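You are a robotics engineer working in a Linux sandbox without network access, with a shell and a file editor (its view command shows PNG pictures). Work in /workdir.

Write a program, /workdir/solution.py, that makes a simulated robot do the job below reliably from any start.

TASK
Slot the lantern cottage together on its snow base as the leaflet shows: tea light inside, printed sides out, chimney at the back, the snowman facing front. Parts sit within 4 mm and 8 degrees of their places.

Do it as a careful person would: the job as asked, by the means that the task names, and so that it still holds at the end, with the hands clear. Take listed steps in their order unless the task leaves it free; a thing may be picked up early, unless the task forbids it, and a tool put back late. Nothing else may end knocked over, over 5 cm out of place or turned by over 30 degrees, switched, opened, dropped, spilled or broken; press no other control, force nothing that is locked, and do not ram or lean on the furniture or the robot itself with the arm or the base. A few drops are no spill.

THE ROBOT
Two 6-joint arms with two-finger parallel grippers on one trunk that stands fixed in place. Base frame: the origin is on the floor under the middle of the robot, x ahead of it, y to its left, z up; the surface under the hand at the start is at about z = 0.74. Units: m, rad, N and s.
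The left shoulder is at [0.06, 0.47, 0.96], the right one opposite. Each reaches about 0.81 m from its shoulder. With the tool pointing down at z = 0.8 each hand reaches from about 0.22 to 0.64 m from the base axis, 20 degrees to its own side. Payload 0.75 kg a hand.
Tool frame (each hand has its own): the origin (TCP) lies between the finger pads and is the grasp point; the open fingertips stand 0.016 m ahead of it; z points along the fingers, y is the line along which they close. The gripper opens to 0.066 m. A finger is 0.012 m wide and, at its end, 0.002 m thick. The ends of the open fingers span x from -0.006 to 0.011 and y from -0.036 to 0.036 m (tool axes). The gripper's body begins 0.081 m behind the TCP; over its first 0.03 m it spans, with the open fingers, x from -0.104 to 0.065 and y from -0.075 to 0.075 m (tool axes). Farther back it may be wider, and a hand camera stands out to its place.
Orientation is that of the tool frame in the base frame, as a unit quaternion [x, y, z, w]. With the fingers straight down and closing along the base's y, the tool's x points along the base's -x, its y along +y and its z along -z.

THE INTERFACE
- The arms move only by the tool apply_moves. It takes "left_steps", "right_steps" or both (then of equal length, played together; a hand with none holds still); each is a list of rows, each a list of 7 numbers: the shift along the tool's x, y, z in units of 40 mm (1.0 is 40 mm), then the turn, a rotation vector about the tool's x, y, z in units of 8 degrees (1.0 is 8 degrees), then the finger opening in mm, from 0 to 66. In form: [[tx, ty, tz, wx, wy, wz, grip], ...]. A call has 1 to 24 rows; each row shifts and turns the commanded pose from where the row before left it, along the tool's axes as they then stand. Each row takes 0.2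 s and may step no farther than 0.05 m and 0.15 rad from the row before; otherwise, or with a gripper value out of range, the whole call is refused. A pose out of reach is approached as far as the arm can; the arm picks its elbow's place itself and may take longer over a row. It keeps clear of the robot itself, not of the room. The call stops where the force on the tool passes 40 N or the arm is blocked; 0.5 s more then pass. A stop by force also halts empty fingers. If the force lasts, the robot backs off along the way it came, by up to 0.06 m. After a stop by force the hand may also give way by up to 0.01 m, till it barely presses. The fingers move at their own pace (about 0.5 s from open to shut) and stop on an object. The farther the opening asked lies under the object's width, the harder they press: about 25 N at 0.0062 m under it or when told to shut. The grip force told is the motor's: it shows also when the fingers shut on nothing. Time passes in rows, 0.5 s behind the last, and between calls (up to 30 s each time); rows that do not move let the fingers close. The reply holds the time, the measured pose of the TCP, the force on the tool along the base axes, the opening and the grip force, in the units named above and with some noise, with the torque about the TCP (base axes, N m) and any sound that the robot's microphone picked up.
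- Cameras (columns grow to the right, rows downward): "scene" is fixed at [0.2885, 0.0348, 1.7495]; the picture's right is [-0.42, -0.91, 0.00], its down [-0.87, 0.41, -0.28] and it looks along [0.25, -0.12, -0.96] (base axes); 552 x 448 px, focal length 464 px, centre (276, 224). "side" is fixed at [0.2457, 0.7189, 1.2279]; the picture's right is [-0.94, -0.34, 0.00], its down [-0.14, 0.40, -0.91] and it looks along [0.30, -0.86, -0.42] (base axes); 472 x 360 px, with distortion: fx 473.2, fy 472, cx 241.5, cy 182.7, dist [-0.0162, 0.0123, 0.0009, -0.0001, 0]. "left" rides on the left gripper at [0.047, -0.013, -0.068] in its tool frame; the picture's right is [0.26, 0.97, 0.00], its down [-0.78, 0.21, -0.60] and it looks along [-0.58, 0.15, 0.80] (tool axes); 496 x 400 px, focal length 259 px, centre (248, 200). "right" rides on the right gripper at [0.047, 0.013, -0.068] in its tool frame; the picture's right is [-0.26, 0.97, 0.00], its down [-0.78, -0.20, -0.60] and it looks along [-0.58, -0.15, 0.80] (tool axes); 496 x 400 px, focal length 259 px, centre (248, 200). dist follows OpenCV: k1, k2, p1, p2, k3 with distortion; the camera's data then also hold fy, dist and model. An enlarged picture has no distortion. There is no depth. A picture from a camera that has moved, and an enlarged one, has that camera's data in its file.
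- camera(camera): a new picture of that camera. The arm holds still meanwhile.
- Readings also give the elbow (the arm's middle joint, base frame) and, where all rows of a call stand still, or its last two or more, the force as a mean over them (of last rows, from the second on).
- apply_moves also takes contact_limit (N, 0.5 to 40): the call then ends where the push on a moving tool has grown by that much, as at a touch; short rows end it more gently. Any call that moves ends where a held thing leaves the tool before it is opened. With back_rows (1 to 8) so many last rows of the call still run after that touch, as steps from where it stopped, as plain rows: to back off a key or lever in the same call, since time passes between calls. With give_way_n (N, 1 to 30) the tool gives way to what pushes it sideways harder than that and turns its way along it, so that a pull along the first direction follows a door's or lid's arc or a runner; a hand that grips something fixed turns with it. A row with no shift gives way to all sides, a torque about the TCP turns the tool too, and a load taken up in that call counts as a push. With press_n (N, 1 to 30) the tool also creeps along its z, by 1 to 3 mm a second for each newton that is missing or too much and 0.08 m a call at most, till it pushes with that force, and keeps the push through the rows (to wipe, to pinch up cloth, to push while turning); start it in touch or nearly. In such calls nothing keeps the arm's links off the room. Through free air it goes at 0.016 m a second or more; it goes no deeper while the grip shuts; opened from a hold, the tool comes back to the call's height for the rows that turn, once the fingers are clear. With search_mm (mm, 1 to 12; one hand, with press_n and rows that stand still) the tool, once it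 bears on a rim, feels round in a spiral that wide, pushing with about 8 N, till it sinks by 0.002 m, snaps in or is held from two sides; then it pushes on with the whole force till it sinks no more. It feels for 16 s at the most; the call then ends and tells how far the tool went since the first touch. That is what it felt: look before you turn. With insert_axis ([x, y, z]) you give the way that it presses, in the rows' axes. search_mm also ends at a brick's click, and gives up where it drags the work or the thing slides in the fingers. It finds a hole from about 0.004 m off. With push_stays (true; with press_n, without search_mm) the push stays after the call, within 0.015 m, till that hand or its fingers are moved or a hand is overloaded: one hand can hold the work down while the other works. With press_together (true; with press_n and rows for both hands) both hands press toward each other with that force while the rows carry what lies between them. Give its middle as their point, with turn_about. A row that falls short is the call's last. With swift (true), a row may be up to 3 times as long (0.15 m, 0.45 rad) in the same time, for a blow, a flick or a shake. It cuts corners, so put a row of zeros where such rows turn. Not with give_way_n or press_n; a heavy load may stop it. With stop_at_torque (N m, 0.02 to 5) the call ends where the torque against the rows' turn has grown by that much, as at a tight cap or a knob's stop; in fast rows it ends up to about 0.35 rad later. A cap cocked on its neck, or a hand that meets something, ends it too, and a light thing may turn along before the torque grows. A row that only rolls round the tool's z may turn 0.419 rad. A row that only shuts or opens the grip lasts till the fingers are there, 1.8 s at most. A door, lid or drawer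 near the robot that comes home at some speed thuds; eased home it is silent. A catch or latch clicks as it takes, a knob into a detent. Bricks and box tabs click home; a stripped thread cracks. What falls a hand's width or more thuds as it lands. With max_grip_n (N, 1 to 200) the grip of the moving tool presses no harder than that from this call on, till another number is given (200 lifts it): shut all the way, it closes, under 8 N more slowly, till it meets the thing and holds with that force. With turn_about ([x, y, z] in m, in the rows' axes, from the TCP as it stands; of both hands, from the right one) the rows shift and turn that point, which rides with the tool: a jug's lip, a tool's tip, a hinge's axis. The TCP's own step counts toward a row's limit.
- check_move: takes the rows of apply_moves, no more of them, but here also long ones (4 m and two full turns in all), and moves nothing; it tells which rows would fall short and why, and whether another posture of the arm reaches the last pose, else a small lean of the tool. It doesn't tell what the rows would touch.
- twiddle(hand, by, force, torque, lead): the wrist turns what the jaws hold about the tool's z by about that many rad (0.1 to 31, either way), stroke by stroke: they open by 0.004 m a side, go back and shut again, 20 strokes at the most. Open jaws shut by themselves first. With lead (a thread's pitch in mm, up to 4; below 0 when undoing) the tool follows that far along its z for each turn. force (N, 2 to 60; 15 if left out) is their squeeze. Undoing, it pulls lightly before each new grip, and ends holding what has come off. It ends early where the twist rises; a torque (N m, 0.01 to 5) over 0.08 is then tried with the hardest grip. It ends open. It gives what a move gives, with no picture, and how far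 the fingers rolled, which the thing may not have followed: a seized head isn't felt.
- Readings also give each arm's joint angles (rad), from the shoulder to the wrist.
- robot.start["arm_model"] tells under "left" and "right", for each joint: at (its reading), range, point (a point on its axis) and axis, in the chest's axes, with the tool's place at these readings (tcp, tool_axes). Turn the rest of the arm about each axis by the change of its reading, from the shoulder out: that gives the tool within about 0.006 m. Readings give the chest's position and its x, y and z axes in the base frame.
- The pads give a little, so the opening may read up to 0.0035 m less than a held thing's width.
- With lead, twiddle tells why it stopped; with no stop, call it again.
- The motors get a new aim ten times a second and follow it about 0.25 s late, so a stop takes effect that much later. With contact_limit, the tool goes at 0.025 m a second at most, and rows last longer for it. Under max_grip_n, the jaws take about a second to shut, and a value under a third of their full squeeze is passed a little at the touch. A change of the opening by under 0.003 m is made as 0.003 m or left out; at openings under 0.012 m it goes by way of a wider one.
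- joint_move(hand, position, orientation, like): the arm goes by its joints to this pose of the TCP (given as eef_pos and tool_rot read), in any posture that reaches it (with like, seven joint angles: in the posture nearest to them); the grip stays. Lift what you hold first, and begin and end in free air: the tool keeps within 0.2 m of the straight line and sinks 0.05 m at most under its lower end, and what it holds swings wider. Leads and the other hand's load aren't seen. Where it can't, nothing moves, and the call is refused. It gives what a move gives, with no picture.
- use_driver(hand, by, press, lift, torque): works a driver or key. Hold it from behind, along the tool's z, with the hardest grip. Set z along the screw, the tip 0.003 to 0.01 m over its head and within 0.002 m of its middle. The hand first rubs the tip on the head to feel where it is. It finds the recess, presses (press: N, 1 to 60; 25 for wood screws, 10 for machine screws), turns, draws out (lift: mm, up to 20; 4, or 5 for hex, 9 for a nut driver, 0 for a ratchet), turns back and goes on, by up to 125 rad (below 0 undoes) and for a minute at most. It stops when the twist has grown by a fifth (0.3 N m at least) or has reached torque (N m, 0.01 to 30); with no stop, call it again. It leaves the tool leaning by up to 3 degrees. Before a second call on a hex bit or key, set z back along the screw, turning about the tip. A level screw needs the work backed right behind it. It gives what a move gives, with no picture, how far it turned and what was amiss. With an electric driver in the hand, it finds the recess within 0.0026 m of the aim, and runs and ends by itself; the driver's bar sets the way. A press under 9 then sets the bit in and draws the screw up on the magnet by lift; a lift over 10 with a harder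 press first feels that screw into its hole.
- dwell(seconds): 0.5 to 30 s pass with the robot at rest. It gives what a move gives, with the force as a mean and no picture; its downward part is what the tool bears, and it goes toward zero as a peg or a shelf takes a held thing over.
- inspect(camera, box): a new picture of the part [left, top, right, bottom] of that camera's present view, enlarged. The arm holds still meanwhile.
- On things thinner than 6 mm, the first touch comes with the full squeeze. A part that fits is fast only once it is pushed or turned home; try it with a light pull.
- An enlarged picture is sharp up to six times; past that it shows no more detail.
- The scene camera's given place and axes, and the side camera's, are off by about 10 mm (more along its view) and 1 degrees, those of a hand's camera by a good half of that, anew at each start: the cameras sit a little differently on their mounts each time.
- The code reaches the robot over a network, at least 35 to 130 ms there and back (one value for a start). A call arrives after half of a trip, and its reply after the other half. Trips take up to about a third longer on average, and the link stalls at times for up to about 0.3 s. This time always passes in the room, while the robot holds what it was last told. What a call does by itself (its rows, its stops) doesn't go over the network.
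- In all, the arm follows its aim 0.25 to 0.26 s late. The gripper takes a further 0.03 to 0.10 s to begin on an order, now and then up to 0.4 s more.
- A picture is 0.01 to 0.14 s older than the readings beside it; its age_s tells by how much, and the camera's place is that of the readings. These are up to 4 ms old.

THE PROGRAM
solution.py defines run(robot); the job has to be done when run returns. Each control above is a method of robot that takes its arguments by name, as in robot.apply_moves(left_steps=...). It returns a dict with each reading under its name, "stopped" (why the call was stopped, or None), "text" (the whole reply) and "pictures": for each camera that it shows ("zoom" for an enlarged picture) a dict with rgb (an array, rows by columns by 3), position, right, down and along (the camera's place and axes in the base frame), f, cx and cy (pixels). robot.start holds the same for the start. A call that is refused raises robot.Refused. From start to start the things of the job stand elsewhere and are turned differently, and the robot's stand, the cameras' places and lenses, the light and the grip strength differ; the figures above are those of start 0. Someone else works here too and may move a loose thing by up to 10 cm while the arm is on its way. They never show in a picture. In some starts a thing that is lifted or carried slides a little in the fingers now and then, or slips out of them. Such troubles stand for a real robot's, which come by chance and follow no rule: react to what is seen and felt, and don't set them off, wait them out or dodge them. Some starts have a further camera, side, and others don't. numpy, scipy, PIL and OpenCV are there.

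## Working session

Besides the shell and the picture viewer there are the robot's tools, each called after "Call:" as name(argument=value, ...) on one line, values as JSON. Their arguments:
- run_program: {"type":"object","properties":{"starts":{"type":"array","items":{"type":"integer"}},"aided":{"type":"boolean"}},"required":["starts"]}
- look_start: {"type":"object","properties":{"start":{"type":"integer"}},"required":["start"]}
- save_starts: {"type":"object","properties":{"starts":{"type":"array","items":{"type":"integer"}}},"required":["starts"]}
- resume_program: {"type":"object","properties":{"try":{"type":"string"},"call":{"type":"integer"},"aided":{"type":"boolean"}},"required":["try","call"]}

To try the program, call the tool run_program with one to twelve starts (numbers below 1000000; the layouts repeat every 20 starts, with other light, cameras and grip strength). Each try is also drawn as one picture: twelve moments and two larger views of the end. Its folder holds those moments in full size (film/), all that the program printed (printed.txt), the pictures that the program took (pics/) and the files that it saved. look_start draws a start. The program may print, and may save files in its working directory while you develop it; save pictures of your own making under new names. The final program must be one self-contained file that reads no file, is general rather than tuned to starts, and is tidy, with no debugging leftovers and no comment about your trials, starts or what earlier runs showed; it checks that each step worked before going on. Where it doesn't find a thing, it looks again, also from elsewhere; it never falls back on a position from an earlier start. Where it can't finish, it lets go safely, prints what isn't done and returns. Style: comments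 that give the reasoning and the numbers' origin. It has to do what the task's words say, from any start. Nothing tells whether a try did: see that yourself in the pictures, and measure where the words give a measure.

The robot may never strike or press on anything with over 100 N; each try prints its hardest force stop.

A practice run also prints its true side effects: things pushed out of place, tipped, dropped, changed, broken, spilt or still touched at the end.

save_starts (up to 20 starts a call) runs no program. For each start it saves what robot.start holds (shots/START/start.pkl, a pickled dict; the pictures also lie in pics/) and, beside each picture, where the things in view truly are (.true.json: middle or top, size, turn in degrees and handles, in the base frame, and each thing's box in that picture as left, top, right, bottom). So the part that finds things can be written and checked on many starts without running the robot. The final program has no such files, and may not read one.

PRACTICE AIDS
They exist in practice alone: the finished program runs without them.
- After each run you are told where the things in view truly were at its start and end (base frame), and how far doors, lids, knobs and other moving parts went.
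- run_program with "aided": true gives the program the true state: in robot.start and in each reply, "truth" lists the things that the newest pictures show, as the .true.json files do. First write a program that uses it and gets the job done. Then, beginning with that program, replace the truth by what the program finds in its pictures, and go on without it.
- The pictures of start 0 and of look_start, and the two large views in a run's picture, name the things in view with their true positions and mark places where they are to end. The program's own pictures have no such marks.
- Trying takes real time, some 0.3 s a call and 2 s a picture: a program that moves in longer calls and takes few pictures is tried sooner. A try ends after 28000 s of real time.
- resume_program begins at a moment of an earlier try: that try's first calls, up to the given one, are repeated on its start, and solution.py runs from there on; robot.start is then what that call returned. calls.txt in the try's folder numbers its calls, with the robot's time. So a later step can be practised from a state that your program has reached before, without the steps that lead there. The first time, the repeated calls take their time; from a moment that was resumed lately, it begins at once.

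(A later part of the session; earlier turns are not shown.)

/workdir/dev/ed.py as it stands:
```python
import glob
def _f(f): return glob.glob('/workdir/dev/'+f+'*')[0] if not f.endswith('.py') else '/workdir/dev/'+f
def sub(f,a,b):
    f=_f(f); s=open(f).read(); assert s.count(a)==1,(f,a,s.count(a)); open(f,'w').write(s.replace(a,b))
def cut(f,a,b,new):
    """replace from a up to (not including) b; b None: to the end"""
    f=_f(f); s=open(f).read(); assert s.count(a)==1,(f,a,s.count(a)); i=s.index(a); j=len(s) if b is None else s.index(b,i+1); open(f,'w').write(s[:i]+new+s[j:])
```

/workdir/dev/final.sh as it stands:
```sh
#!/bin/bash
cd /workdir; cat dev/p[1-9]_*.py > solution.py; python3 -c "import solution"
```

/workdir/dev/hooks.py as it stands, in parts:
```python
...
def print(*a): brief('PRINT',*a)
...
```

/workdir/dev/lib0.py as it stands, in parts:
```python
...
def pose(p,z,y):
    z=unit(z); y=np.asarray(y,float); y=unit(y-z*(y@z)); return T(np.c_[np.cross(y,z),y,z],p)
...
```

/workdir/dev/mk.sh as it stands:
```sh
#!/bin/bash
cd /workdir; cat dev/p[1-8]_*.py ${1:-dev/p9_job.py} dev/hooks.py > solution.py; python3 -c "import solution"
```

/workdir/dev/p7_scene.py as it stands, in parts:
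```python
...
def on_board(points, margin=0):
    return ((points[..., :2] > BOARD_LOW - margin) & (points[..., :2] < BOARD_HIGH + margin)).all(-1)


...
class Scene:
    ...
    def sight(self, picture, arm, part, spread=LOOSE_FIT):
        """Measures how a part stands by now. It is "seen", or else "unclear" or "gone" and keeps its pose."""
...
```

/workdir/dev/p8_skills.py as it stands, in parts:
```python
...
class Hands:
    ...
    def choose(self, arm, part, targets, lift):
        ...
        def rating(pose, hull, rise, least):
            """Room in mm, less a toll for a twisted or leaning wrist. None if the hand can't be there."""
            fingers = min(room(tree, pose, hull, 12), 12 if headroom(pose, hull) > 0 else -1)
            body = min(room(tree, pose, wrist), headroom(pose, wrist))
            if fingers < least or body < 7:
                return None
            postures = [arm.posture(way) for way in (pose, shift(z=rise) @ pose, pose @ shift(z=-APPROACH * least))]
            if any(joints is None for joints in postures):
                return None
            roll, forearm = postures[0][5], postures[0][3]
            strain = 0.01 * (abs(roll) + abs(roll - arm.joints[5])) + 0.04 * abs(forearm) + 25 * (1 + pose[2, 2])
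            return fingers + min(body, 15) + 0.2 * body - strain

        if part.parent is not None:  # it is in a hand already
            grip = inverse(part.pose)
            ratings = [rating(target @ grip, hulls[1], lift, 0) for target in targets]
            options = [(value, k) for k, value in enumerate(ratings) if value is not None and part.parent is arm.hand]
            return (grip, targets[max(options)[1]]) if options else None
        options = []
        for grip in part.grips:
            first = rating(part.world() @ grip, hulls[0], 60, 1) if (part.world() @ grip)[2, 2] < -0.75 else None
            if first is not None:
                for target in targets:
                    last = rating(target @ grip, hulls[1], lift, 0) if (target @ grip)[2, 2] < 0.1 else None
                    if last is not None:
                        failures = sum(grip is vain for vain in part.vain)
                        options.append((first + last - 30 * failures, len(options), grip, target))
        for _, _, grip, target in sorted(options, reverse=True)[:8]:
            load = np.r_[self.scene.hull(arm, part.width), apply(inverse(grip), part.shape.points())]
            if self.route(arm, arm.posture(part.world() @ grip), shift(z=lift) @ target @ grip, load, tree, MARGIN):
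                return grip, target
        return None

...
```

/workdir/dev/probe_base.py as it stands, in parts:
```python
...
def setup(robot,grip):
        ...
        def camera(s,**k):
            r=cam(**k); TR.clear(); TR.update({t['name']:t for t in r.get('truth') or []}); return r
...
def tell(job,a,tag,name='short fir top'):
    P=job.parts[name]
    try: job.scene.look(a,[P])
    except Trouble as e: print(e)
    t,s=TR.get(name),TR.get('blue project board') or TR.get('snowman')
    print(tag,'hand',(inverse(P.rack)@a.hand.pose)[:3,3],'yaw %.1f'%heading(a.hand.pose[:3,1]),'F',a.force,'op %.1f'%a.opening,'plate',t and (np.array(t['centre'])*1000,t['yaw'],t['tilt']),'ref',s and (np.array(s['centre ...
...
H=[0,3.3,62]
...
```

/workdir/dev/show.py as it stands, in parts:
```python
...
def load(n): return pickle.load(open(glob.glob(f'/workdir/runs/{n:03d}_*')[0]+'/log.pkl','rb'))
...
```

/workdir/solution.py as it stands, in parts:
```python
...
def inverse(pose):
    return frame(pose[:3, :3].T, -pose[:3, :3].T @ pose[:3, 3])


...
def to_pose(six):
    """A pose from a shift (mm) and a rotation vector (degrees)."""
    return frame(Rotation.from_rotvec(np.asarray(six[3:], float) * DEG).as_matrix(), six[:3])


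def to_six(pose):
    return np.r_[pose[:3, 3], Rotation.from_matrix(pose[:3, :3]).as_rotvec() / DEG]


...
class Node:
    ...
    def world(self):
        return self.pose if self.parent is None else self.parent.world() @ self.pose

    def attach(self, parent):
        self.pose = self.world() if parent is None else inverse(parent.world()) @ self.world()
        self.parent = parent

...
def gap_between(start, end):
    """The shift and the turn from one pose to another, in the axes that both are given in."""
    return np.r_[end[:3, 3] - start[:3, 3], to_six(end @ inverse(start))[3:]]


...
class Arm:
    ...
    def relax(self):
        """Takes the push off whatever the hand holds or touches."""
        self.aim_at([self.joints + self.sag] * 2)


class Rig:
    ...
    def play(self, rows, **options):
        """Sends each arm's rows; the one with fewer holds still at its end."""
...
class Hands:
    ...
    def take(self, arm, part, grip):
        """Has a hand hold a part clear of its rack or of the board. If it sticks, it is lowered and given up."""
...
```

Call:
resume_program(try="064_start2007", call=346, aided=true)

```text
start 2007: the program ran to its end; ended at 615 s after 13 calls; force stops 0; side effects: lc spruce top is still touched; picture: runs/070_start2007/film.png
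truly, at the start (base frame, m): back gable middle [0.6, 0.145, 0.807], turned -90.0 degrees; door gable middle [0.6, 0.04, 0.807], turned -90.0 degrees; side wall middle [0.52, 0.145, 0.788], turned -90.0 degrees; side wall middle [0.52, 0.05, 0.788], turned -90.0 degrees; tall fir foot middle [0.6, -0.325, 0.786], turned -90.0 degrees; tall fir top middle [0.6, -0.42, 0.801], turned -90.0 degrees; short fir foot middle [0.52, -0.325, 0.78], turned -90.0 degrees; short fir top middle [0.52, -0.42, 0.791], turned -90.0 degrees; picket fence middle [0.43, -0.33, 0.774], turned -90.0 degrees; snowman middle [0.43, -0.42, 0.783], turned -90.0 degrees; battery tea light middle [0.415, 0.025, 0.767], turned 90.0 degrees; snowy roof middle [0.353, 0.12, 0.775], turned 2.0 degrees; chimney middle [0.395, -0.21, 0.768], turned -90.0 degrees; snow base middle [0.52, -0.14, 0.759], turned -90.0 degrees; blue project board middle [0.5, -0.14, 0.751], turned -90.0 degrees
truly, at the end (base frame, m): door gable middle [0.426, -0.195, 0.809], turned -90.0 degrees; side wall middle [0.458, -0.155, 0.79], turned 180.0 degrees; tall fir foot middle [0.459, -0.107, 0.788], turned -90.0 degrees; tall fir top middle [0.458, -0.108, 0.812], turned 0.0 degrees; short fir foot middle [0.447, -0.284, 0.782], turned -91.0 degrees; short fir top middle [0.431, -0.475, 0.791], turned -90.0 degrees; picket fence middle [0.341, -0.385, 0.774], turned -90.0 degrees; snowman middle [0.34, -0.475, 0.783], turned -90.0 degrees; snowy roof middle [0.457, -0.196, 0.849], turned -91.0 degrees; chimney middle [0.482, -0.196, 0.885], turned 179.0 degrees; snow base middle [0.433, -0.195, 0.759], turned -90.0 degrees; blue project board middle [0.412, -0.195, 0.751], turned -90.0 degrees; folded red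 t-shirt middle [0.495, 0.555, 0.771], turned -89.0 degrees; folded red t-shirt middle [0.505, 0.559, 0.75], turned -91.0 degrees
begin F [1.2 0.5 6.1] op 2.3 ('snowm', array([ 341., -475.,  783.]), -90.0, 0) ('short', array([ 434., -475.,  791.]), -87.0, 0) ('blue ', array([ 413., -195.,  751.]), -90.0, 0)
open F [2.3 1.1 2.2] op 24.6 ('snowm', array([ 341., -475.,  783.]), -90.0, 0) ('short', array([ 434., -475.,  791.]), -87.0, 1) ('blue ', array([ 413., -195.,  751.]), -90.0, 0)
[-0.6 -0.6 -0.5  0.2 -0.1 -1.2]
shut F [3.1 0.8 7.1] op 2.7 ('snowm', array([ 340., -475.,  783.]), -90.0, 0) ('short', array([ 433., -475.,  791.]), -87.0, 1) ('blue ', array([ 412., -195.,  751.]), -90.0, 0)
[ 0.1  0.  -0.2  0.1  0.1  0.8]
open F [1.1 0.  1.9] op 24.6 ('snowm', array([ 340., -475.,  783.]), -90.0, 0) ('short', array([ 430., -475.,  791.]), -90.0, 0) ('blue ', array([ 412., -195.,  751.]), -90.0, 0)
[-0.3 -0.1 -0.5  0.3  0.1  0.1]
shut F [-3.7  0.8  3.7] op 2.3 ('snowm', array([ 340., -475.,  783.]), -90.0, 0) ('short', array([ 431., -475.,  791.]), -91.0, 2) ('blue ', array([ 412., -195.,  751.]), -90.0, 0)
[-1.1  0.1 -0.3 -0.3  0.2 -0.2]
open F [-1.4  0.6  1.8] op 25.4 ('snowm', array([ 340., -475.,  783.]), -90.0, 0) ('short', array([ 428., -475.,  791.]), -90.0, 4) ('blue ', array([ 412., -195.,  751.]), -90.0, 0)
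[-1.1  0.3 -0.5 -0.2  0.2 -0.3]
shut F [-0.2  0.8  5.4] op 2.3 ('snowm', array([ 340., -475.,  783.]), -90.0, 0) ('short', array([ 431., -475.,  791.]), -90.0, 1) ('blue ', array([ 412., -195.,  751.]), -90.0, 0)
[-0.1 -0.3 -0.1 -0.1 -0.  -0.1]
```

```bash
cd /workdir; cat > dev/probe.py <<'EOF'
def snow(robot,a,tag):
    r=robot.camera(camera='scene'); T={t['name']:t for t in r['truth']}
    print(tag,'F',a.force,'op %.1f'%a.opening,*[(n[:5],np.array(T[n]['centre'])*1000,T[n]['yaw'],T[n].get('tilt')) for n in('snowman','short fir top','blue project board') if n in T])
def run(robot):
    job,a=setup(robot,0); P=job.parts['short fir top']; H=job.hands
    def first(arm,part,grip):
        grip=min(part.grips,key=lambda g:np.linalg.norm(gap_between(part.world()@g,arm.hand.pose)))
        part.attach(arm.hand)
        part.pose = part.gripped = to_pose(to_six(part.pose @ grip) * [1, 0, 1, 0, 1, 0]) @ inverse(grip)
    tell(job,a,'begin')
    H.grasp=first; play=job.rig.play
    def play2(*x,**k):
        try: play(*x,**k)
        finally: snow(robot,a,str((inverse(P.rack)@a.hand.pose)[:3,3]))
    job.rig.play=play2
    try: H.take(a,P,None)
    except Trouble as e: print(e)
    a.relax()
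    grip(a,25); grip(a,25)
EOF
cat dev/p[1-9]_*.py dev/probe_base.py dev/probe.py > solution.py; python3 -c "import solution"
```

```text
(no output)
```

Call:
resume_program(try="064_start2007", call=346, aided=true)

```text
start 2007: the program crashed; ended at 617 s after 11 calls; force stops 2, the hardest at 40 N; side effects: lc spruce top is still touched; picture: runs/071_start2007/film.png
truly, at the start (base frame, m): back gable middle [0.6, 0.145, 0.807], turned -90.0 degrees; door gable middle [0.6, 0.04, 0.807], turned -90.0 degrees; side wall middle [0.52, 0.145, 0.788], turned -90.0 degrees; side wall middle [0.52, 0.05, 0.788], turned -90.0 degrees; tall fir foot middle [0.6, -0.325, 0.786], turned -90.0 degrees; tall fir top middle [0.6, -0.42, 0.801], turned -90.0 degrees; short fir foot middle [0.52, -0.325, 0.78], turned -90.0 degrees; short fir top middle [0.52, -0.42, 0.791], turned -90.0 degrees; picket fence middle [0.43, -0.33, 0.774], turned -90.0 degrees; snowman middle [0.43, -0.42, 0.783], turned -90.0 degrees; battery tea light middle [0.415, 0.025, 0.767], turned 90.0 degrees; snowy roof middle [0.353, 0.12, 0.775], turned 2.0 degrees; chimney middle [0.395, -0.21, 0.768], turned -90.0 degrees; snow base middle [0.52, -0.14, 0.759], turned -90.0 degrees; blue project board middle [0.5, -0.14, 0.751], turned -90.0 degrees
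truly, at the end (base frame, m): door gable middle [0.42, -0.202, 0.809], turned -90.0 degrees; side wall middle [0.452, -0.162, 0.79], turned 179.0 degrees; tall fir foot middle [0.452, -0.114, 0.788], turned -90.0 degrees; tall fir top middle [0.452, -0.114, 0.812], turned -1.0 degrees; short fir foot middle [0.44, -0.29, 0.782], turned -91.0 degrees; short fir top middle [0.426, -0.483, 0.791], turned -87.0 degrees; picket fence middle [0.334, -0.392, 0.774], turned -91.0 degrees; snowman middle [0.333, -0.482, 0.783], turned -91.0 degrees; snowy roof middle [0.45, -0.202, 0.849], turned -91.0 degrees; chimney middle [0.474, -0.202, 0.885], turned 179.0 degrees; snow base middle [0.426, -0.202, 0.759], turned -91.0 degrees; blue project board middle [0.406, -0.202, 0.751], turned -91.0 degrees; folded red t-shirt middle [0.495, 0.555, 0.771], turned -89.0 degrees; folded red t-shirt middle [0.505, 0.559, 0.75], turned -91.0 degrees
begin hand [ 3.1  3.3 62. ] yaw 1.1 F [1.2 0.5 6.1] op 2.3 plate (array([ 434., -475.,  791.]), -87.0, 0) ref (array([ 413., -195.,  751.]), -90.0)
[-5.3  2.7 81.7] F [  2.7  -0.3 -16.7] op 2.7 ('snowm', array([ 331., -475.,  803.]), -91.0, 3) ('short', array([ 425., -478.,  811.]), -87.0, 2) ('blue ', array([ 407., -199.,  762.]), -91.0, 2)
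[-2.9 -1.2 68.7] F [-4.2 -3.4 -6.9] op 2.7 ('snowm', array([ 333., -480.,  788.]), -91.0, 1) ('short', array([ 427., -481.,  796.]), -87.0, 1) ('blue ', array([ 407., -201.,  754.]), -91.0, 0)
[-2.8 -2.5 63.1] F [-6.2 -2.5 -0.7] op 2.7 ('snowm', array([ 334., -481.,  783.]), -91.0, 0) ('short', array([ 427., -482.,  791.]), -87.0, 1) ('blue ', array([ 406., -201.,  751.]), -91.0, 0)
[-3.  -2.9 62.6] F [1.5 1.  0.2] op 2.7 ('snowm', array([ 334., -481.,  783.]), -91.0, 0) ('short', array([ 427., -482.,  791.]), -87.0, 1) ('blue ', array([ 407., -202.,  751.]), -91.0, 0)
the short fir top sticks in its slot
[-3.6 -3.5 62.5] F [-2.4  0.9  3.2] op 2.7 ('snowm', array([ 333., -482.,  783.]), -91.0, 0) ('short', array([ 426., -483.,  791.]), -87.0, 1) ('blue ', array([ 406., -202.,  751.]), -91.0, 0)
Traceback (most recent call last):
  File "solution.py", line 2347, in run
    a.relax()
    ~~~~~~~^^
  File "solution.py", line 995, in relax
    self.aim_at([self.joints + self.sag] * 2)
    ~~~~~~~~~~~^^^^^^^^^^^^^^^^^^^^^^^^^^^^^^
  File "solution.py", line 936, in aim_at
    self.rig.play({self: self.rows_to([self.link.forward(joints)[0] for joints in postures])})
    ~~~~~~~~~~~~~^^^^^^^^^^^^^^^^^^^^^^^^^^^^^^^^^^^^^^^^^^^^^^^^^^^^^^^^^^^^^^^^^^^^^^^^^^^^^
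  File "solution.py", line 2342, in play2
    try: play(*x,**k)
         ~~~~^^^^^^^^
  File "solution.py", line 1041, in play
    raise Stopped(f"the move was stopped: {stopped}")
<run_path>.Stopped: the move was stopped: stopped in row 1 (right hand): the force on the tool passed its limit at 40 N (the readings are from after the stop); the commanded pose is now the measured one
```

```bash
cd /workdir; bash dev/mk.sh; export OMP_NUM_THREADS=1; time python3 dev/mock.py 11 2>&1 | tail -5; awk 'length>120' dev/p[1-9]*.py; bash dev/final.sh; mkdir -p bak/k; cp dev/p[1-9]*.py solution.py bak/k/; python3 -m pyflakes solution.py 2>&1 | head; wc solution.py
```

```text
BLE the board isn't seen where it should be; c217 PRINT chimney: the board isn't seen where it should be; c225 regfail 84; c226 regfail 85; c227 regfail 86; c227 seat TROUBLE the board isn't seen where it should be; c227 PRINT chimney: the board isn't seen where it should be; c235 regfail 90; c236 regfail 91; c237 regfail 92; c237 seat TROUBLE the board isn't seen where it should be; c237 PRINT chimney: the board isn't seen where it should be; c245 regfail 96; c246 regfail 97; c247 regfail 98; c247 seat TROUBLE the board isn't seen where it should be; c247 PRINT chimney: the board isn't seen where it should be; c254 PRINT the chimney doesn't get to its place; c464 PRINT The cottage is built.
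{'apply_moves': 13, 'camera': 13, 'inspect': 1} placed 13 real 267 cpu 258 sim 560 calls 464 pics 173
layout 11 sim 560 close {'[412.1 102.  7': 9, 'snowman [-51.9': 9, 'fence [-55.5  ': 9} maxerr [1.3 1.8 0.  1.6 1.3 0.9] ['412.1 102.  751.', ' 397.1 -163.   7', '457.1 -38.  751.']
python3.13: No module named pyflakes
  2271  15164 120422 solution.py
real	4m28.615s
user	3m54.071s
sys	0m25.537s
```

```bash
cd /workdir; grep -n "regfail\|TROUBLE\|PRINT" runs/mock11_/trace.txt | head -8; awk '/seat.*roof/{f=1} f' runs/mock11_/trace.txt | head -60 | cut -c1-170
```

```text
200:*** regfail 54
202:*** regfail 55
204:*** regfail 56
205:*** seat TROUBLE the board isn't seen where it should be
206:*** PRINT chimney: the board isn't seen where it should be
215:*** regfail 60
217:*** regfail 61
219:*** regfail 62
seat c152 t194 roof [25.   0.  68.6]
  travel c153 l to [ 26.    0.2 159.5] err [ 0. -0. -0.  0.  0.  0.] t199
  #46 c154 l z1.0 ok 0.92/237 dh [ 0.1  0.7 -0.2 -0.1  0.1 -0.1] | roof 0.99/75 [-0.2 -0.1  0.4 -0.   0.2  0.1]
  #47 c156 l z1.0 ok 0.96/237 dh [ 0.1 -0.3  0.2 -0.  -0.1 -0.1] | roof 0.92/70 [-0.2 -0.   0.2 -0.   0.1  0.1]
  settle c157 True [ 0.  -0.  -1.5]
  dip c158 7.7 -> [ 24.1   1.1 107.3] F [0 0 0]
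  sink c159 7.5 -> [24.1  1.2 99.7] F [0 0 0]
let_go c159 t205 err [ 1.  -1.  -3.  -1.2 -1.1 -0. ]
  set_grip c160 l 15 -> 15.0 ff 0
  #48 c162 l z1.0 ok 0.92/271 dh [ 0.1  0.2  0.2 -0.  -0.   0. ] | roof 0.83/59 [-1.1 -0.  -0.4 -0.  -0.2 -0.2]
  sits c162 roof True [1.4 0.  0.4 0.  0.2 0.2]
review c162 t208 
  travel c163 l to [ 42.4  98.8 208.3] err [-0.  0.  0.  0. -0.  0.] t212
  #49 c164 l z1.0 ok 0.91/285 dh [-0.4  0.3  0.6  0.2 -0.   0.2]
  #50 c165 l z2.4 | door gable 1.00/12 [-0.   0.  -0.  -0.  -0.1  0. ]
  sits c165 door gable True [-0.2 -0.5  0.3  0.2  0.4  0.3]
  # | back gable 1.00/11 [-0.1 -0.  -0.   0.  -0.1 -0. ]
  sits c165 back gable True [-0.1  0.2  0.1 -0.  -0.2  0.2]
  # | roof 0.91/180 [ 0.  -0.6 -0.5 -0.2  0.   0.2]
  sits c165 roof True [ 1.1  0.5  0.9  0.2  0.2 -0. ]
  review c165 True
grasp c165 t212 chimney lean 0
  travel c166 l to [-134.8 -115.2   63. ] err [-0.  0. -0. -0.  0. -0.] t216
  #51 c167 l z1.0 ok 0.98/305 dh [-0.3  0.8 -0.9 -0.1 -0.1 -0.2] | chimney 0.83/35 [-0.   0.5  0.3 -1.2  0.   0. ]
  set_grip c169 l 0 -> 17.9 ff 0
  twist 0.00
  draw c170 [-0. -0. 30. -0.  0. -0.] [0 0 0] ff 0
  #52 c171 l z1.0 ok 0.97/223 dh [ 0.   0.  -0.3 -0.   0.   0. ] | chimney 0.92/56 [-0.  -0.  -0.5 -0.1 -0.  -0. ]
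seat c171 t222 chimney [ 47.9  -0.4 127.8]
  travel c173 l to [ 47.8   9.6 163.3] err [ 0. -0.  0. -0. -0.  0.] t231
  #53 c174 l z1.0 ok 0.91/78 dh [-0.  -0.4  1.3  0.   0.2  0.3] | chimney 0.91/39 [-0.1 -0.  -0.  -0.  -0.2 -0. ]
  #54 c175 l z1.0 FAIL 0.00/0 dh [0. 0. 0. 0. 0. 0.]
*** regfail 54
  #55 c176 l z1.0 FAIL 0.00/0 dh [0. 0. 0. 0. 0. 0.]
*** regfail 55
  #56 c177 l z1.0 FAIL 0.00/0 dh [0. 0. 0. 0. 0. 0.]
*** regfail 56
*** seat TROUBLE the board isn't seen where it should be
*** PRINT chimney: the board isn't seen where it should be
recover c177 t231 chimney lost=False
  set_grip c179 r 32.0 -> 32.0 ff 0
  #57 c181 l z1.0 ok 1.00/84 dh [-0.1  0.2  0.8  0.8  0.1  0.1] | chimney 0.93/41 [-0.  -0.  -0.  -0.1 -0.  -0. ]
  #58 c182 l z1.0 ok 1.00/84 dh [-0.  -0.1 -0.   0.3  0.1  0.1] | chimney 0.93/40 [ 0.  -0.   0.  -0.1 -0.  -0. ]
seat c182 t234 chimney [ 47.9  -0.4 127.8]
  travel c183 l to [ 47.8   9.5 163.4] err [-0.2 -0.2  0.  -0.  -0.  -0. ] t236
  #59 c184 l z1.0 ok 0.96/78 dh [-0.1 -0.  -0.2 -0.2 -0.1  0. ] | chimney 0.91/39 [ 0.  0.  0. -0. -0. -0.]
  #60 c185 l z1.0 FAIL 0.00/0 dh [0. 0. 0. 0. 0. 0.]
*** regfail 60
  #61 c186 l z1.0 FAIL 0.00/0 dh [0. 0. 0. 0. 0. 0.]
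*** regfail 61
  #62 c187 l z1.0 FAIL 0.00/0 dh [0. 0. 0. 0. 0. 0.]
*** regfail 62
*** seat TROUBLE the board isn't seen where it should be
*** PRINT chimney: the board isn't seen where it should be
recover c187 t236 chimney lost=False
  set_grip c189 r 32.0 -> 32.0 ff 0
  #63 c191 l z1.0 ok 1.00/81 dh [-0.  -0.1 -0.5 -0.7 -0.  -0. ] | chimney 0.93/38 [ 0.  0.  0. -0.  0. -0.]
  #64 c192 l z1.0 ok 1.00/81 dh [ 0.  -0.  -0.1 -0.1 -0.  -0. ] | chimney 0.90/37 [ 0.  0.  0. -0.  0. -0.]
seat c192 t239 chimney [ 47.9  -0.4 127.8]
  travel c193 l to [ 47.7   9.6 163.4] err [-0.  0.  0. -0. -0.  0.] t241
```

```bash
cd /workdir; cat > /tmp/v.py <<'EOF'
import pickle,cv2,numpy as np
L=pickle.load(open('/workdir/runs/mock11_/log.pkl','rb'))
im=np.hstack([L[i]['overlay'] for i in (53,54)])
cv2.imwrite('/tmp/a.png',im[...,::-1])
for i in (51,52,53): print(L[i]['state']['arms']['left']['hand'].round(2), L[i]['state']['arms']['left']['joints'].round())
EOF
python3 /tmp/v.py; grep -n "chimney" runs/mock11_/trace.txt | grep -v "PRINT\|recover\|#" | cut -c1-120 | tail -22; grep -n "chimney" runs/mock11_/trace.txt | head -12 | cut -c1-150
```

```text
[[ 2.0000e-02  1.0000e+00  0.0000e+00 -1.3485e+02]
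 [ 1.0000e+00 -2.0000e-02 -0.0000e+00 -1.1519e+02]
 [-0.0000e+00  0.0000e+00 -1.0000e+00  6.3000e+01]
 [ 0.0000e+00  0.0000e+00  0.0000e+00  1.0000e+00]] [ 66.  45.  67.   0.  68. -26.]
[[   0.      1.      0.   -134.29]
 [   1.     -0.     -0.   -115.62]
 [  -0.      0.     -1.     48.02]
 [   0.      0.      0.      1.  ]] [ 66.  47.  68.   0.  66. -25.]
[[ 1.000e-02  1.000e+00  0.000e+00  4.785e+01]
 [-0.000e+00  0.000e+00 -1.000e+00  9.630e+00]
 [-1.000e+00  1.000e-02  0.000e+00  1.633e+02]
 [ 0.000e+00  0.000e+00  0.000e+00  1.000e+00]] [  22.   41.  100.  107.   77. -144.]
189:grasp c165 t212 chimney lean 0
196:seat c171 t222 chimney [ 47.9  -0.4 127.8]
211:seat c182 t234 chimney [ 47.9  -0.4 127.8]
226:seat c192 t239 chimney [ 47.9  -0.4 127.8]
241:seat c202 t244 chimney [ 47.9  -0.4 127.8]
256:seat c212 t249 chimney [ 47.9  -0.4 127.8]
271:seat c222 t254 chimney [ 47.9  -0.4 127.8]
286:seat c232 t259 chimney [ 47.9  -0.4 127.8]
301:seat c242 t264 chimney [ 47.9  -0.4 127.8]
318:set_down c255 t272 chimney [-105.  -10.    8.]
324:find c262 t286 chimney
339:grasp c269 t298 chimney lean 20
346:seat c275 t308 chimney [ 47.9  -0.6 127.7]
359:  sits c288 chimney True [ 0.4  0.6  0.4  0.1 -0.4  0.1]
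370:  sits c292 chimney True [ 0.4  0.6  0.3 -0.2 -0.4  0.1]
524:  sits c445 chimney True [ 0.5  0.4  0.3 -0.3 -0.3  0.1]
552:  sits c462 chimney True [ 0.5  0.4  0.3 -0.7 -0.4  0.2]
16:  #4 c17 search chimney True [-134.7 -107.7    8. ] [-0.02, -1.0, 0.0] -49
189:grasp c165 t212 chimney lean 0
191:  #51 c167 l z1.0 ok 0.98/305 dh [-0.3  0.8 -0.9 -0.1 -0.1 -0.2] | chimney 0.83/35 [-0.   0.5  0.3 -1.2  0.   0. ]
195:  #52 c171 l z1.0 ok 0.97/223 dh [ 0.   0.  -0.3 -0.   0.   0. ] | chimney 0.92/56 [-0.  -0.  -0.5 -0.1 -0.  -0. ]
196:seat c171 t222 chimney [ 47.9  -0.4 127.8]
198:  #53 c174 l z1.0 ok 0.91/78 dh [-0.  -0.4  1.3  0.   0.2  0.3] | chimney 0.91/39 [-0.1 -0.  -0.  -0.  -0.2 -0. ]
206:*** PRINT chimney: the board isn't seen where it should be
207:recover c177 t231 chimney lost=False
209:  #57 c181 l z1.0 ok 1.00/84 dh [-0.1  0.2  0.8  0.8  0.1  0.1] | chimney 0.93/41 [-0.  -0.  -0.  -0.1 -0.  -0. ]
210:  #58 c182 l z1.0 ok 1.00/84 dh [-0.  -0.1 -0.   0.3  0.1  0.1] | chimney 0.93/40 [ 0.  -0.   0.  -0.1 -0.  -0. ]
211:seat c182 t234 chimney [ 47.9  -0.4 127.8]
213:  #59 c184 l z1.0 ok 0.96/78 dh [-0.1 -0.  -0.2 -0.2 -0.1  0. ] | chimney 0.91/39 [ 0.  0.  0. -0. -0. -0.]
```

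View /tmp/a.png

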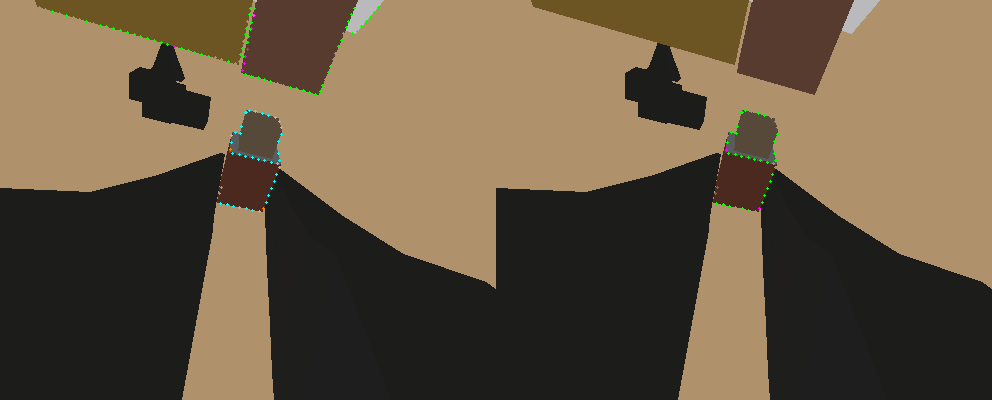

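```bash
cd /workdir; cat > /tmp/v.py <<'EOF'
import pickle,glob,numpy as np
for d in sorted(glob.glob('/workdir/runs/03[0-9]_*'))[-60:]:
    try: L=pickle.load(open(d+'/log.pkl','rb'))
    except Exception: continue
    z=[]
    for e in L:
        m=e.get('measure')
        if m and m['part']=='chimney' and e['after']['parts']['chimney'][1]:
            a=e['state']['arms'][e['side']]; z.append((round((a['hand']@a['mount'])[2,2],1),round(a['hand'][2,2],1)))
    s=sorted(set(z))
    if any(t[1]>-0.9 for t in s): print(d[-13:],[(float(a),float(b)) for a,b in s])
EOF
time python3 /tmp/v.py
```

```text
s/035_start62 [(-1.0, -0.8), (-0.8, -1.0), (-0.6, 0.0), (-0.3, -0.8)]
s/035_start71 [(-0.8, -1.0), (-0.6, -0.0)]
s/035_start78 [(-0.8, -1.0), (-0.6, -1.0), (-0.6, -0.0)]
037_start1002 [(-1.0, -0.8), (-0.8, -1.0), (-0.6, 0.0), (-0.3, -0.8)]
038_start1002 [(-1.0, -0.8), (-0.8, -1.0), (-0.6, 0.0), (-0.3, -0.8)]
038_start1011 [(-0.8, -1.0), (-0.6, -0.0)]
038_start1018 [(-0.8, -1.0), (-0.6, -1.0), (-0.6, -0.0)]
038_start1022 [(-1.0, -0.8), (-0.8, -1.0), (-0.6, -0.0), (-0.3, -0.8)]
039_start1031 [(-0.8, -1.0), (-0.6, -0.0)]
039_start1038 [(-0.8, -1.0), (-0.6, -1.0), (-0.6, 0.0)]
039_start1042 [(-1.0, -0.8), (-0.8, -1.0), (-0.6, 0.0), (-0.3, -0.8)]
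real	2m16.409s
user	0m5.381s
sys	1m50.787s
```

```bash
cd /workdir; cat > /tmp/e.py <<'EOF'
exec(open('/workdir/dev/ed.py').read())
sub('p8','''            """Room in mm, less a toll for a twisted or leaning wrist. None if the hand can't be there."""
''','''            """Room in mm, less a toll for a twisted or leaning wrist. None if the hand can't work there."""
            if (pose @ arm.camera.pose)[2, 2] > -0.15:  # the camera wouldn't see the board
                return None
''')
EOF
python3 /tmp/e.py; bash dev/mk.sh; export OMP_NUM_THREADS=1; time python3 dev/mock.py 11 2>&1 | tail -3;  grep -n "^grasp.*chim\|^seat.*chim\|set_down" runs/mock11_/trace.txt
```

```text
BLE the board isn't seen where it should be; c219 PRINT chimney: the board isn't seen where it should be; c227 regfail 84; c228 regfail 85; c229 regfail 86; c229 seat TROUBLE the board isn't seen where it should be; c229 PRINT chimney: the board isn't seen where it should be; c237 regfail 90; c238 regfail 91; c239 regfail 92; c239 seat TROUBLE the board isn't seen where it should be; c239 PRINT chimney: the board isn't seen where it should be; c247 regfail 96; c248 regfail 97; c249 regfail 98; c249 seat TROUBLE the board isn't seen where it should be; c249 PRINT chimney: the board isn't seen where it should be; c256 PRINT the chimney doesn't get to its place; c464 PRINT The cottage is built.
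{'apply_moves': 14, 'camera': 13, 'inspect': 1} placed 13 real 285 cpu 273 sim 559 calls 464 pics 173
layout 11 sim 559 close {'[412.1 102.  7': 9, 'fence [-55.1  ': 10} maxerr [1.3 1.7 0.  1.5 0.8 0.9] ['412.1 102.  751.', ' 397.1 -163.   7', '457.1 -38.  751.']
189:grasp c165 t212 chimney lean 0
196:seat c172 t226 chimney [ 47.9  -0.4 127.8]
211:seat c184 t244 chimney [ 47.9  -0.4 127.8]
226:seat c194 t249 chimney [ 47.9  -0.4 127.8]
241:seat c204 t254 chimney [ 47.9  -0.4 127.8]
256:seat c214 t259 chimney [ 47.9  -0.4 127.8]
271:seat c224 t264 chimney [ 47.9  -0.4 127.8]
286:seat c234 t269 chimney [ 47.9  -0.4 127.8]
301:seat c244 t274 chimney [ 47.9  -0.4 127.8]
318:set_down c257 t282 chimney [-105.  -10.    8.]
339:grasp c270 t304 chimney lean 20
346:seat c276 t313 chimney [ 47.9  -0.5 127.7]
real	4m47.559s
user	4m8.599s
sys	0m26.579s
```

```bash
cd /workdir; export OMP_NUM_THREADS=1; for i in 2 18; do python3 dev/mock.py $i 2>&1 | tail -3;  grep -n "^grasp.*chim\|^seat.*chim\|set_down" runs/mock${i}_/trace.txt; done
```

```text
 the board isn't seen where it should be; c236 PRINT chimney: the board isn't seen where it should be; c244 regfail 90; c245 regfail 91; c246 regfail 92; c246 seat TROUBLE the board isn't seen where it should be; c246 PRINT chimney: the board isn't seen where it should be; c254 regfail 96; c255 regfail 97; c256 regfail 98; c256 seat TROUBLE the board isn't seen where it should be; c256 PRINT chimney: the board isn't seen where it should be; c264 regfail 102; c265 regfail 103; c266 regfail 104; c266 seat TROUBLE the board isn't seen where it should be; c266 PRINT chimney: the board isn't seen where it should be; c273 PRINT the chimney doesn't get to its place; c482 PRINT The cottage is built.
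{'apply_moves': 14, 'camera': 11, 'inspect': 1} placed 13 real 248 cpu 241 sim 586 calls 482 pics 179
layout 2 sim 586 close {'chimney lean 3': 11, '[397.7  93.6 7': 10, 'snowman [-52.2': 9, 'fence [-55.6  ': 11} maxerr [1.8 1.1 0.  1.3 1.1 2.1] ['397.7  93.6 751.', ' 397.7 -161.4  7', '452.7 -91.4 751.']
17:grasp c17 t10 chimney lean 35
25:set_down c25 t27 chimney [-120.   -30.    14.2]
208:grasp c184 t250 chimney lean 0
215:seat c190 t260 chimney [ 47.9  -0.2 127.7]
230:seat c201 t271 chimney [ 47.9  -0.2 127.7]
245:seat c211 t276 chimney [ 47.9  -0.2 127.7]
260:seat c221 t281 chimney [ 47.9  -0.2 127.7]
275:seat c231 t286 chimney [ 47.9  -0.2 127.7]
290:seat c241 t291 chimney [ 47.9  -0.2 127.7]
305:seat c251 t296 chimney [ 47.9  -0.2 127.7]
320:seat c261 t301 chimney [ 47.9  -0.2 127.7]
337:set_down c274 t309 chimney [-105.  -10.    8.]
358:grasp c287 t326 chimney lean 20
365:seat c293 t335 chimney [ 48.   -0.3 127.6]
 the board isn't seen where it should be; c235 PRINT chimney: the board isn't seen where it should be; c243 regfail 90; c244 regfail 91; c245 regfail 92; c245 seat TROUBLE the board isn't seen where it should be; c245 PRINT chimney: the board isn't seen where it should be; c253 regfail 96; c254 regfail 97; c255 regfail 98; c255 seat TROUBLE the board isn't seen where it should be; c255 PRINT chimney: the board isn't seen where it should be; c263 regfail 102; c264 regfail 103; c265 regfail 104; c265 seat TROUBLE the board isn't seen where it should be; c265 PRINT chimney: the board isn't seen where it should be; c272 PRINT the chimney doesn't get to its place; c481 PRINT The cottage is built.
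{'apply_moves': 15, 'camera': 15, 'inspect': 1} placed 13 real 270 cpu 260 sim 582 calls 481 pics 179
layout 18 sim 582 close {'[410.3 100.6 7': 10, 'fence [-54.9  ': 10} maxerr [1.2 1.6 0.  1.7 1.6 0.6] ['410.3 100.6 751.', ' 405.3 -169.4  7', '505.3 -39.4 751.']
17:grasp c17 t9 chimney lean 18
24:set_down c23 t17 chimney [-120. -110.    8.]
207:grasp c181 t236 chimney lean 0
214:seat c188 t250 chimney [ 47.9  -0.3 127.9]
229:seat c200 t268 chimney [ 47.9  -0.3 127.9]
244:seat c210 t273 chimney [ 47.9  -0.3 127.9]
259:seat c220 t278 chimney [ 47.9  -0.3 127.9]
274:seat c230 t283 chimney [ 47.9  -0.3 127.9]
289:seat c240 t288 chimney [ 47.9  -0.3 127.9]
304:seat c250 t293 chimney [ 47.9  -0.3 127.9]
319:seat c260 t298 chimney [ 47.9  -0.3 127.9]
336:set_down c273 t306 chimney [-105.  -10.    8.]
357:grasp c286 t323 chimney lean 20
364:seat c292 t332 chimney [ 47.9  -1.1 126.9]
```

```bash
cd /workdir; sed -n 186,212p runs/mock11_/trace.txt | cut -c1-150; cat > /tmp/v.py <<'EOF'
import pickle,cv2,numpy as np
np.set_printoptions(suppress=True)
L=pickle.load(open('/workdir/runs/mock11_/log.pkl','rb'))
im=np.hstack([L[i]['overlay'] for i in (53,54)])
cv2.imwrite('/tmp/a.png',im[...,::-1])
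for i in (51,53,54): a=L[i]['state']['arms']['left']; print(a['hand'].round(2), (a['hand']@a['mount'])[:3,2].round(2), a['joints'].round())
EOF
python3 /tmp/v.py; grep -n "wouldn't see" solution.py
```

```text
  # | roof 0.91/180 [ 0.  -0.6 -0.5 -0.2  0.   0.2]
  sits c165 roof True [ 1.1  0.5  0.9  0.2  0.2 -0. ]
  review c165 True
grasp c165 t212 chimney lean 0
  travel c167 l to [-134.8 -115.2   63. ] err [ 0.  0. -0. -0.  0. -0.] t221
  #51 c168 l z1.0 ok 0.99/182 dh [ 0.5 -0.9 -1.6  0.1  0.1 -0.2] | chimney 1.00/29 [-0.   0.4  0.1 -1.3  0.  -0. ]
  set_grip c170 l 0 -> 17.9 ff 0
  twist 0.00
  draw c171 [-0. -0. 30.  0. -0.  0.] [0 0 0] ff 0
  #52 c172 l z1.0 ok 0.97/133 dh [-0.3 -0.4  0.7  0.  -0.   0.1] | chimney 0.97/33 [-0.4  0.1  0.3  0.   0.6 -0. ]
seat c172 t226 chimney [ 47.9  -0.4 127.8]
  travel c175 l to [ 38.1  -0.4 162.5] err [ 0. -0.  0. -0. -0.  0.] t241
  #53 c176 l z1.0 ok 0.99/71 dh [-0.6  0.4  0.1  0.2  0.  -0.2] | chimney 0.95/38 [-0.3  0.   0.3 -0.  -0.1  0. ]
  #54 c177 l z1.0 FAIL 0.00/0 dh [0. 0. 0. 0. 0. 0.]
*** regfail 54
  #55 c178 l z1.0 FAIL 0.00/0 dh [0. 0. 0. 0. 0. 0.]
*** regfail 55
  #56 c179 l z1.0 FAIL 0.00/0 dh [0. 0. 0. 0. 0. 0.]
*** regfail 56
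*** seat TROUBLE the board isn't seen where it should be
*** PRINT chimney: the board isn't seen where it should be
recover c179 t241 chimney lost=False
  set_grip c181 r 32.0 -> 32.0 ff 0
  #57 c183 l z1.0 ok 0.97/70 dh [-0.2 -0.   0.1  0.2  0.1 -0. ] | chimney 0.97/38 [-0.2  0.1  0.1  0.  -0.  -0. ]
  #58 c184 l z1.0 ok 0.97/71 dh [-0.2  0.   0.1 -0.   0.1 -0. ] | chimney 0.95/38 [-0.1  0.1  0.1  0.  -0.  -0. ]
seat c184 t244 chimney [ 47.9  -0.4 127.8]
  travel c185 l to [ 38.8  -0.6 162. ] err [ 0. -0.  0. -0. -0.  0.] t246
[[  -0.02   -1.      0.   -134.85]
 [  -1.      0.02   -0.   -115.19]
 [   0.     -0.     -1.     63.  ]
 [   0.      0.      0.      1.  ]] [-0.14  0.58 -0.8 ] [ 66.  45.  68.  -0.  67. 155.]
[[ -0.01   0.     1.    38.1 ]
 [  0.    -1.     0.    -0.4 ]
 [  1.     0.     0.01 162.47]
 [  0.     0.     0.     1.  ]] [ 0.81 -0.15 -0.56] [  63.   40.  103. -113.   75.  -33.]
[[ -0.01   0.     1.    38.17]
 [  0.01  -1.     0.    -0.83]
 [  1.     0.01   0.01 161.9 ]
 [  0.     0.     0.     1.  ]] [ 0.81 -0.15 -0.56] [  63.   40.  103. -113.   75.  -33.]
1625:            if (pose @ arm.camera.pose)[2, 2] > -0.15:  # the camera wouldn't see the board
```

View /tmp/a.png

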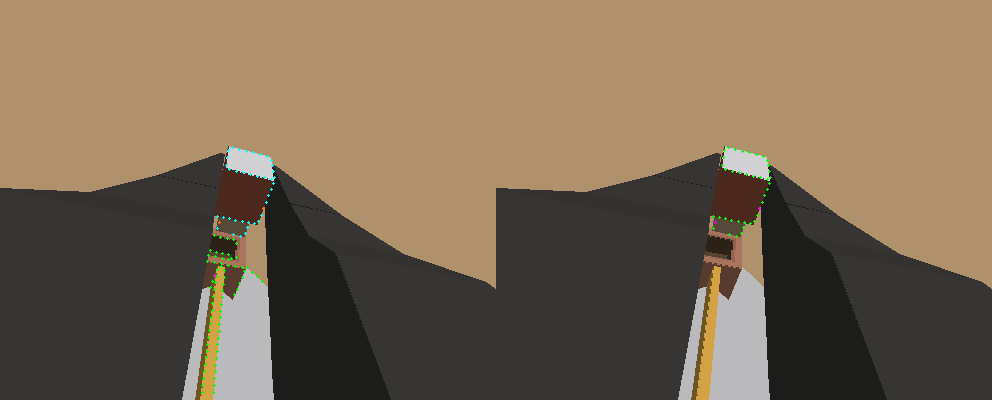

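```bash
cd /workdir; grep -n "BOARD_LOW" dev/p3*.py | head -2; cat > /tmp/v.py <<'EOF'
import pickle,glob,numpy as np
np.set_printoptions(suppress=True,precision=2,linewidth=200)
for d in ['038_start1011','038_start1018','038_start1022','039_start1042']:
    L=pickle.load(open('/workdir/runs/'+d+'/log.pkl','rb'))
    for i,e in enumerate(L):
        m=e.get('measure')
        if m and m['part']=='chimney' and e['after']['parts']['chimney'][1]:
            a=e['state']['arms'][e['side']]; c=a['hand']@a['mount']
            if e['pic']['f']<300: print(d,i,a['hand'][:3,3].round(),a['hand'][:3,2],'hit',(c[:3,3]-c[:3,2]*c[2,3]/c[2,2]).round(),a['joints'].round())
    del L
EOF
time python3 /tmp/v.py
```

```text
15:BOARD_LOW, BOARD_HIGH = np.array([-160.0, -340.0]), np.array([120.0, 340.0])
96:    shape = block(*(BOARD_HIGH - BOARD_LOW), TABLE_Z, 0, HARDBOARD, *(BOARD_HIGH + BOARD_LOW) / 2, top=BLUE)
038_start1011 52 [-136. -114.   43.] [-0.    0.01 -1.  ] hit [-150.  -81.   -0.] [ 66.  47.  68.   1.  67. 158.]
038_start1011 53 [ 50.   6. 170.] [ 0. -1. -0.] hit [   4. -225.    0.] [ 22.  42.  98. 109.  79.  35.]
038_start1011 63 [ 48.  -2. 178.] [-0.01 -0.   -1.  ] hit [-85. -41.   0.] [  43.   42.   51.    1.   89. -138.]
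038_start1011 64 [-104.  -11.   53.] [ 0.02 -0.   -1.  ] hit [-143.  -25.    0.] [  58.   32.   94.   -1.   54. -122.]
038_start1011 69 [-106.   -7.   57.] [-0.  0. -1.] hit [-150.  -23.    0.] [  57.   32.   94.    1.   56. -122.]
038_start1011 70 [ 47.  -1. 164.] [-0.02 -0.   -1.  ] hit [162.  35.   0.] [42. 45. 49.  3. 89. 41.]
038_start1011 72 [ 47.  -1. 163.] [-0.02 -0.01 -1.  ] hit [161.  34.   0.] [42. 45. 49.  3. 89. 41.]
038_start1011 73 [ 47.  -1. 163.] [-0.02 -0.01 -1.  ] hit [161.  34.   0.] [42. 45. 49.  3. 89. 41.]
038_start1011 74 [-107.  -11.   51.] [ 0.02 -0.   -1.  ] hit [-145.  -24.    0.] [  58.   33.   94.   -0.   54. -122.]
038_start1011 93 [-106.   -8.   57.] [-0.  0. -1.] hit [-150.  -22.   -0.] [  57.   32.   94.    1.   56. -124.]
038_start1011 94 [ 49.  -0. 167.] [-0.04  0.   -1.  ] hit [162.  36.   0.] [42. 46. 46.  3. 92. 41.]
038_start1018 6 [-181.  -83.   37.] [ 0.29 -0.08 -0.95] hit [-140. -109.    0.] [ 58.  31. 102. -23.  45.  84.]
038_start1018 7 [-120. -123.   37.] [ 0.  0. -1.] hit [-107.  -99.   -0.] [ 41.  36.  91.   1.  54. -52.]
038_start1018 56 [-123. -116.   42.] [-0.    0.01 -1.  ] hit [-132.  -82.    0.] [ 66.  48.  66.  -1.  65. 161.]
038_start1018 57 [ 49.  10. 167.] [-0. -1. -0.] hit [   1. -223.    0.] [ 23.  40. 102. 108.  75.  40.]
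038_start1018 67 [ 48.   0. 174.] [ 0.02 -0.   -1.  ] hit [-72. -35.   0.] [  44.   39.   58.   -2.   81. -131.]
038_start1018 68 [-102.  -11.   57.] [ 0.04 -0.01 -1.  ] hit [-142.  -22.    0.] [  60.   31.   96.   -4.   50. -115.]
038_start1018 73 [-106.   -5.   59.] [ 0.    0.01 -1.  ] hit [-151.  -15.    0.] [  59.   31.   96.   -2.   52. -117.]
038_start1018 74 [ 50.  -1. 170.] [-0.02 -0.   -1.  ] hit [167.  33.   0.] [43. 43. 52. -0. 86. 48.]
038_start1022 9 [-175.  -57.   39.] [-0.58  0.01 -0.81] hit [-293.  -37.    0.] [  43.   41.   89.   24.   78. -147.]
038_start1022 10 [-119.  -32.   39.] [ 0.58 -0.01 -0.82] hit [-120.  -27.    0.] [ 64.  31. 110. -60.  38. -67.]
038_start1022 61 [-112.  -32.   48.] [ 0.01  0.   -1.  ] hit [-153.  -41.    0.] [  61.   35.   91.    1.   56. -118.]
038_start1022 62 [ 47.   8. 163.] [ 0.01 -1.   -0.01] hit [  10. -209.    0.] [ 23.  41. 102. 111.  78.  34.]
038_start1022 72 [ 48.   1. 176.] [ 0. -0. -1.] hit [-84. -31.   0.] [  44.   40.   55.    2.   87. -137.]
038_start1022 73 [-103.   -9.   55.] [ 0.03 -0.01 -1.  ] hit [-146.  -18.    0.] [  59.   31.   96.   -1.   53. -121.]
038_start1022 78 [-106.   -5.   57.] [ 0.    0.01 -1.  ] hit [-154.  -15.    0.] [  59.   31.   96.    1.   55. -121.]
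038_start1022 79 [ 48.  -2. 167.] [-0.01  0.   -1.  ] hit [169.  29.   0.] [43. 44. 50.  3. 89. 43.]
039_start1042 9 [-177.  -60.   36.] [-0.58  0.   -0.81] hit [-292.  -44.    0.] [  43.   41.   90.   23.   78. -147.]
039_start1042 10 [-119.  -32.   38.] [ 0.58 -0.01 -0.82] hit [-122.  -29.    0.] [ 64.  31. 111. -61.  38. -67.]
039_start1042 61 [-111.  -35.   44.] [ 0.   -0.01 -1.  ] hit [-143.  -43.   -0.] [  61.   36.   90.    1.   56. -119.]
039_start1042 62 [ 47.   5. 165.] [-0.   -1.    0.01] hit [   1. -225.    0.] [ 24.  41. 102. 111.  78.  34.]
real	0m20.070s
user	0m0.938s
sys	0m17.833s
```

```bash
cd /workdir; cat > /tmp/e.py <<'EOF'
exec(open('/workdir/dev/ed.py').read())
sub('p8','''            """Room in mm, less a toll for a twisted or leaning wrist. None if the hand can't work there."""
            if (pose @ arm.camera.pose)[2, 2] > -0.15:  # the camera wouldn't see the board
                return None
''','''            """Room in mm, less a toll for a twisted or leaning wrist. None if the hand can't be there."""
''')
sub('p8','''        if part.parent is not None:  # it is in a hand already
            grip = inverse(part.pose)
            ratings = [rating(target @ grip, hulls[1], lift, 0) for target in targets]
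''','''        def arrival(pose):
            """The rating at a target. The camera has to face the board there, to steer by it."""
            (*_, down), (*_, height) = sight, eye = (pose @ arm.camera.pose)[:3, 2:].T
            facing = pose[2, 2] < 0.1 and down < -0.15 and on_board(eye - sight * height / down, 90)
            return rating(pose, hulls[1], lift, 0) if facing else None

        if part.parent is not None:  # it is in a hand already
            grip = inverse(part.pose)
            ratings = [arrival(target @ grip) for target in targets]
''')
sub('p8','''                    last = rating(target @ grip, hulls[1], lift, 0) if (target @ grip)[2, 2] < 0.1 else None
''','''                    last = arrival(target @ grip)
''')
sub('p8','''            (*_, down), (*_, height) = sight, eye = (pose @ arm.camera.pose)[:3, 2:].T
            facing = pose[2, 2] < 0.1 and down < -0.15 and on_board(eye - sight * height / down, 90)
''','''            sight, eye = (pose @ arm.camera.pose)[:3, 2:].T
            facing = pose[2, 2] < 0.15 and sight[2] < -0.15 and on_board(eye - sight * eye[2] / sight[2], 90)
''')
EOF
python3 /tmp/e.py; grep -n "def choose" -A48 dev/p8_skills.py; for i in 2 11 18; do tail -1 runs/064_start20$(printf %02d $i)/calls.txt; cat runs/064_start20$(printf %02d $i)/printed.txt; done
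```

```text
112:    def choose(self, arm, part, targets, lift):
113-        """The grip and the target that the arm reaches with the most room around the gripper, or None."""
114-        tree, wrist = self.scene.obstacles([part]), arm.wrist.shape.points()
115-        hulls = self.scene.hull(arm, part.opening), self.scene.hull(arm, part.release)
116-
117-        def rating(pose, hull, rise, least):
118-            """Room in mm, less a toll for a twisted or leaning wrist. None if the hand can't be there."""
119-            fingers = min(room(tree, pose, hull, 12), 12 if headroom(pose, hull) > 0 else -1)
120-            body = min(room(tree, pose, wrist), headroom(pose, wrist))
121-            if fingers < least or body < 7:
122-                return None
123-            postures = [arm.posture(way) for way in (pose, shift(z=rise) @ pose, pose @ shift(z=-APPROACH * least))]
124-            if any(joints is None for joints in postures):
125-                return None
126-            roll, forearm = postures[0][5], postures[0][3]
127-            strain = 0.01 * (abs(roll) + abs(roll - arm.joints[5])) + 0.04 * abs(forearm) + 25 * (1 + pose[2, 2])
128-            return fingers + min(body, 15) + 0.2 * body - strain
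129-
130-        def arrival(pose):
131-            """The rating at a target. The camera has to face the board there, to steer by it."""
132-            sight, eye = (pose @ arm.camera.pose)[:3, 2:].T
133-            facing = pose[2, 2] < 0.15 and sight[2] < -0.15 and on_board(eye - sight * eye[2] / sight[2], 90)
134-            return rating(pose, hulls[1], lift, 0) if facing else None
135-
136-        if part.parent is not None:  # it is in a hand already
137-            grip = inverse(part.pose)
138-            ratings = [arrival(target @ grip) for target in targets]
139-            options = [(value, k) for k, value in enumerate(ratings) if value is not None and part.parent is arm.hand]
140-            return (grip, targets[max(options)[1]]) if options else None
141-        options = []
142-        for grip in part.grips:
143-            first = rating(part.world() @ grip, hulls[0], 60, 1) if (part.world() @ grip)[2, 2] < -0.75 else None
144-            if first is not None:
145-                for target in targets:
146-                    last = arrival(target @ grip)
147-                    if last is not None:
148-                        failures = sum(grip is vain for vain in part.vain)
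149-                        options.append((first + last - 30 * failures, len(options), grip, target))
150-        for _, _, grip, target in sorted(options, reverse=True)[:8]:
151-            load = np.r_[self.scene.hull(arm, part.width), apply(inverse(grip), part.shape.points())]
152-            if self.route(arm, arm.posture(part.world() @ grip), shift(z=lift) @ target @ grip, load, tree, MARGIN):
153-                return grip, target
154-        return None
155-
156-    def grasp(self, arm, part, grip):
157-        """Comes over a part, looks how it stands by now, and shuts the fingers on it."""
158-        self.make_way(arm, part.world())
159-        arm.grip = part.opening
160-        part.vain.append(grip)
424 749.3 s apply_moves
The cottage is built.
404 718.3 s apply_moves
The cottage is built.
416 725.3 s apply_moves
The cottage is built.
```

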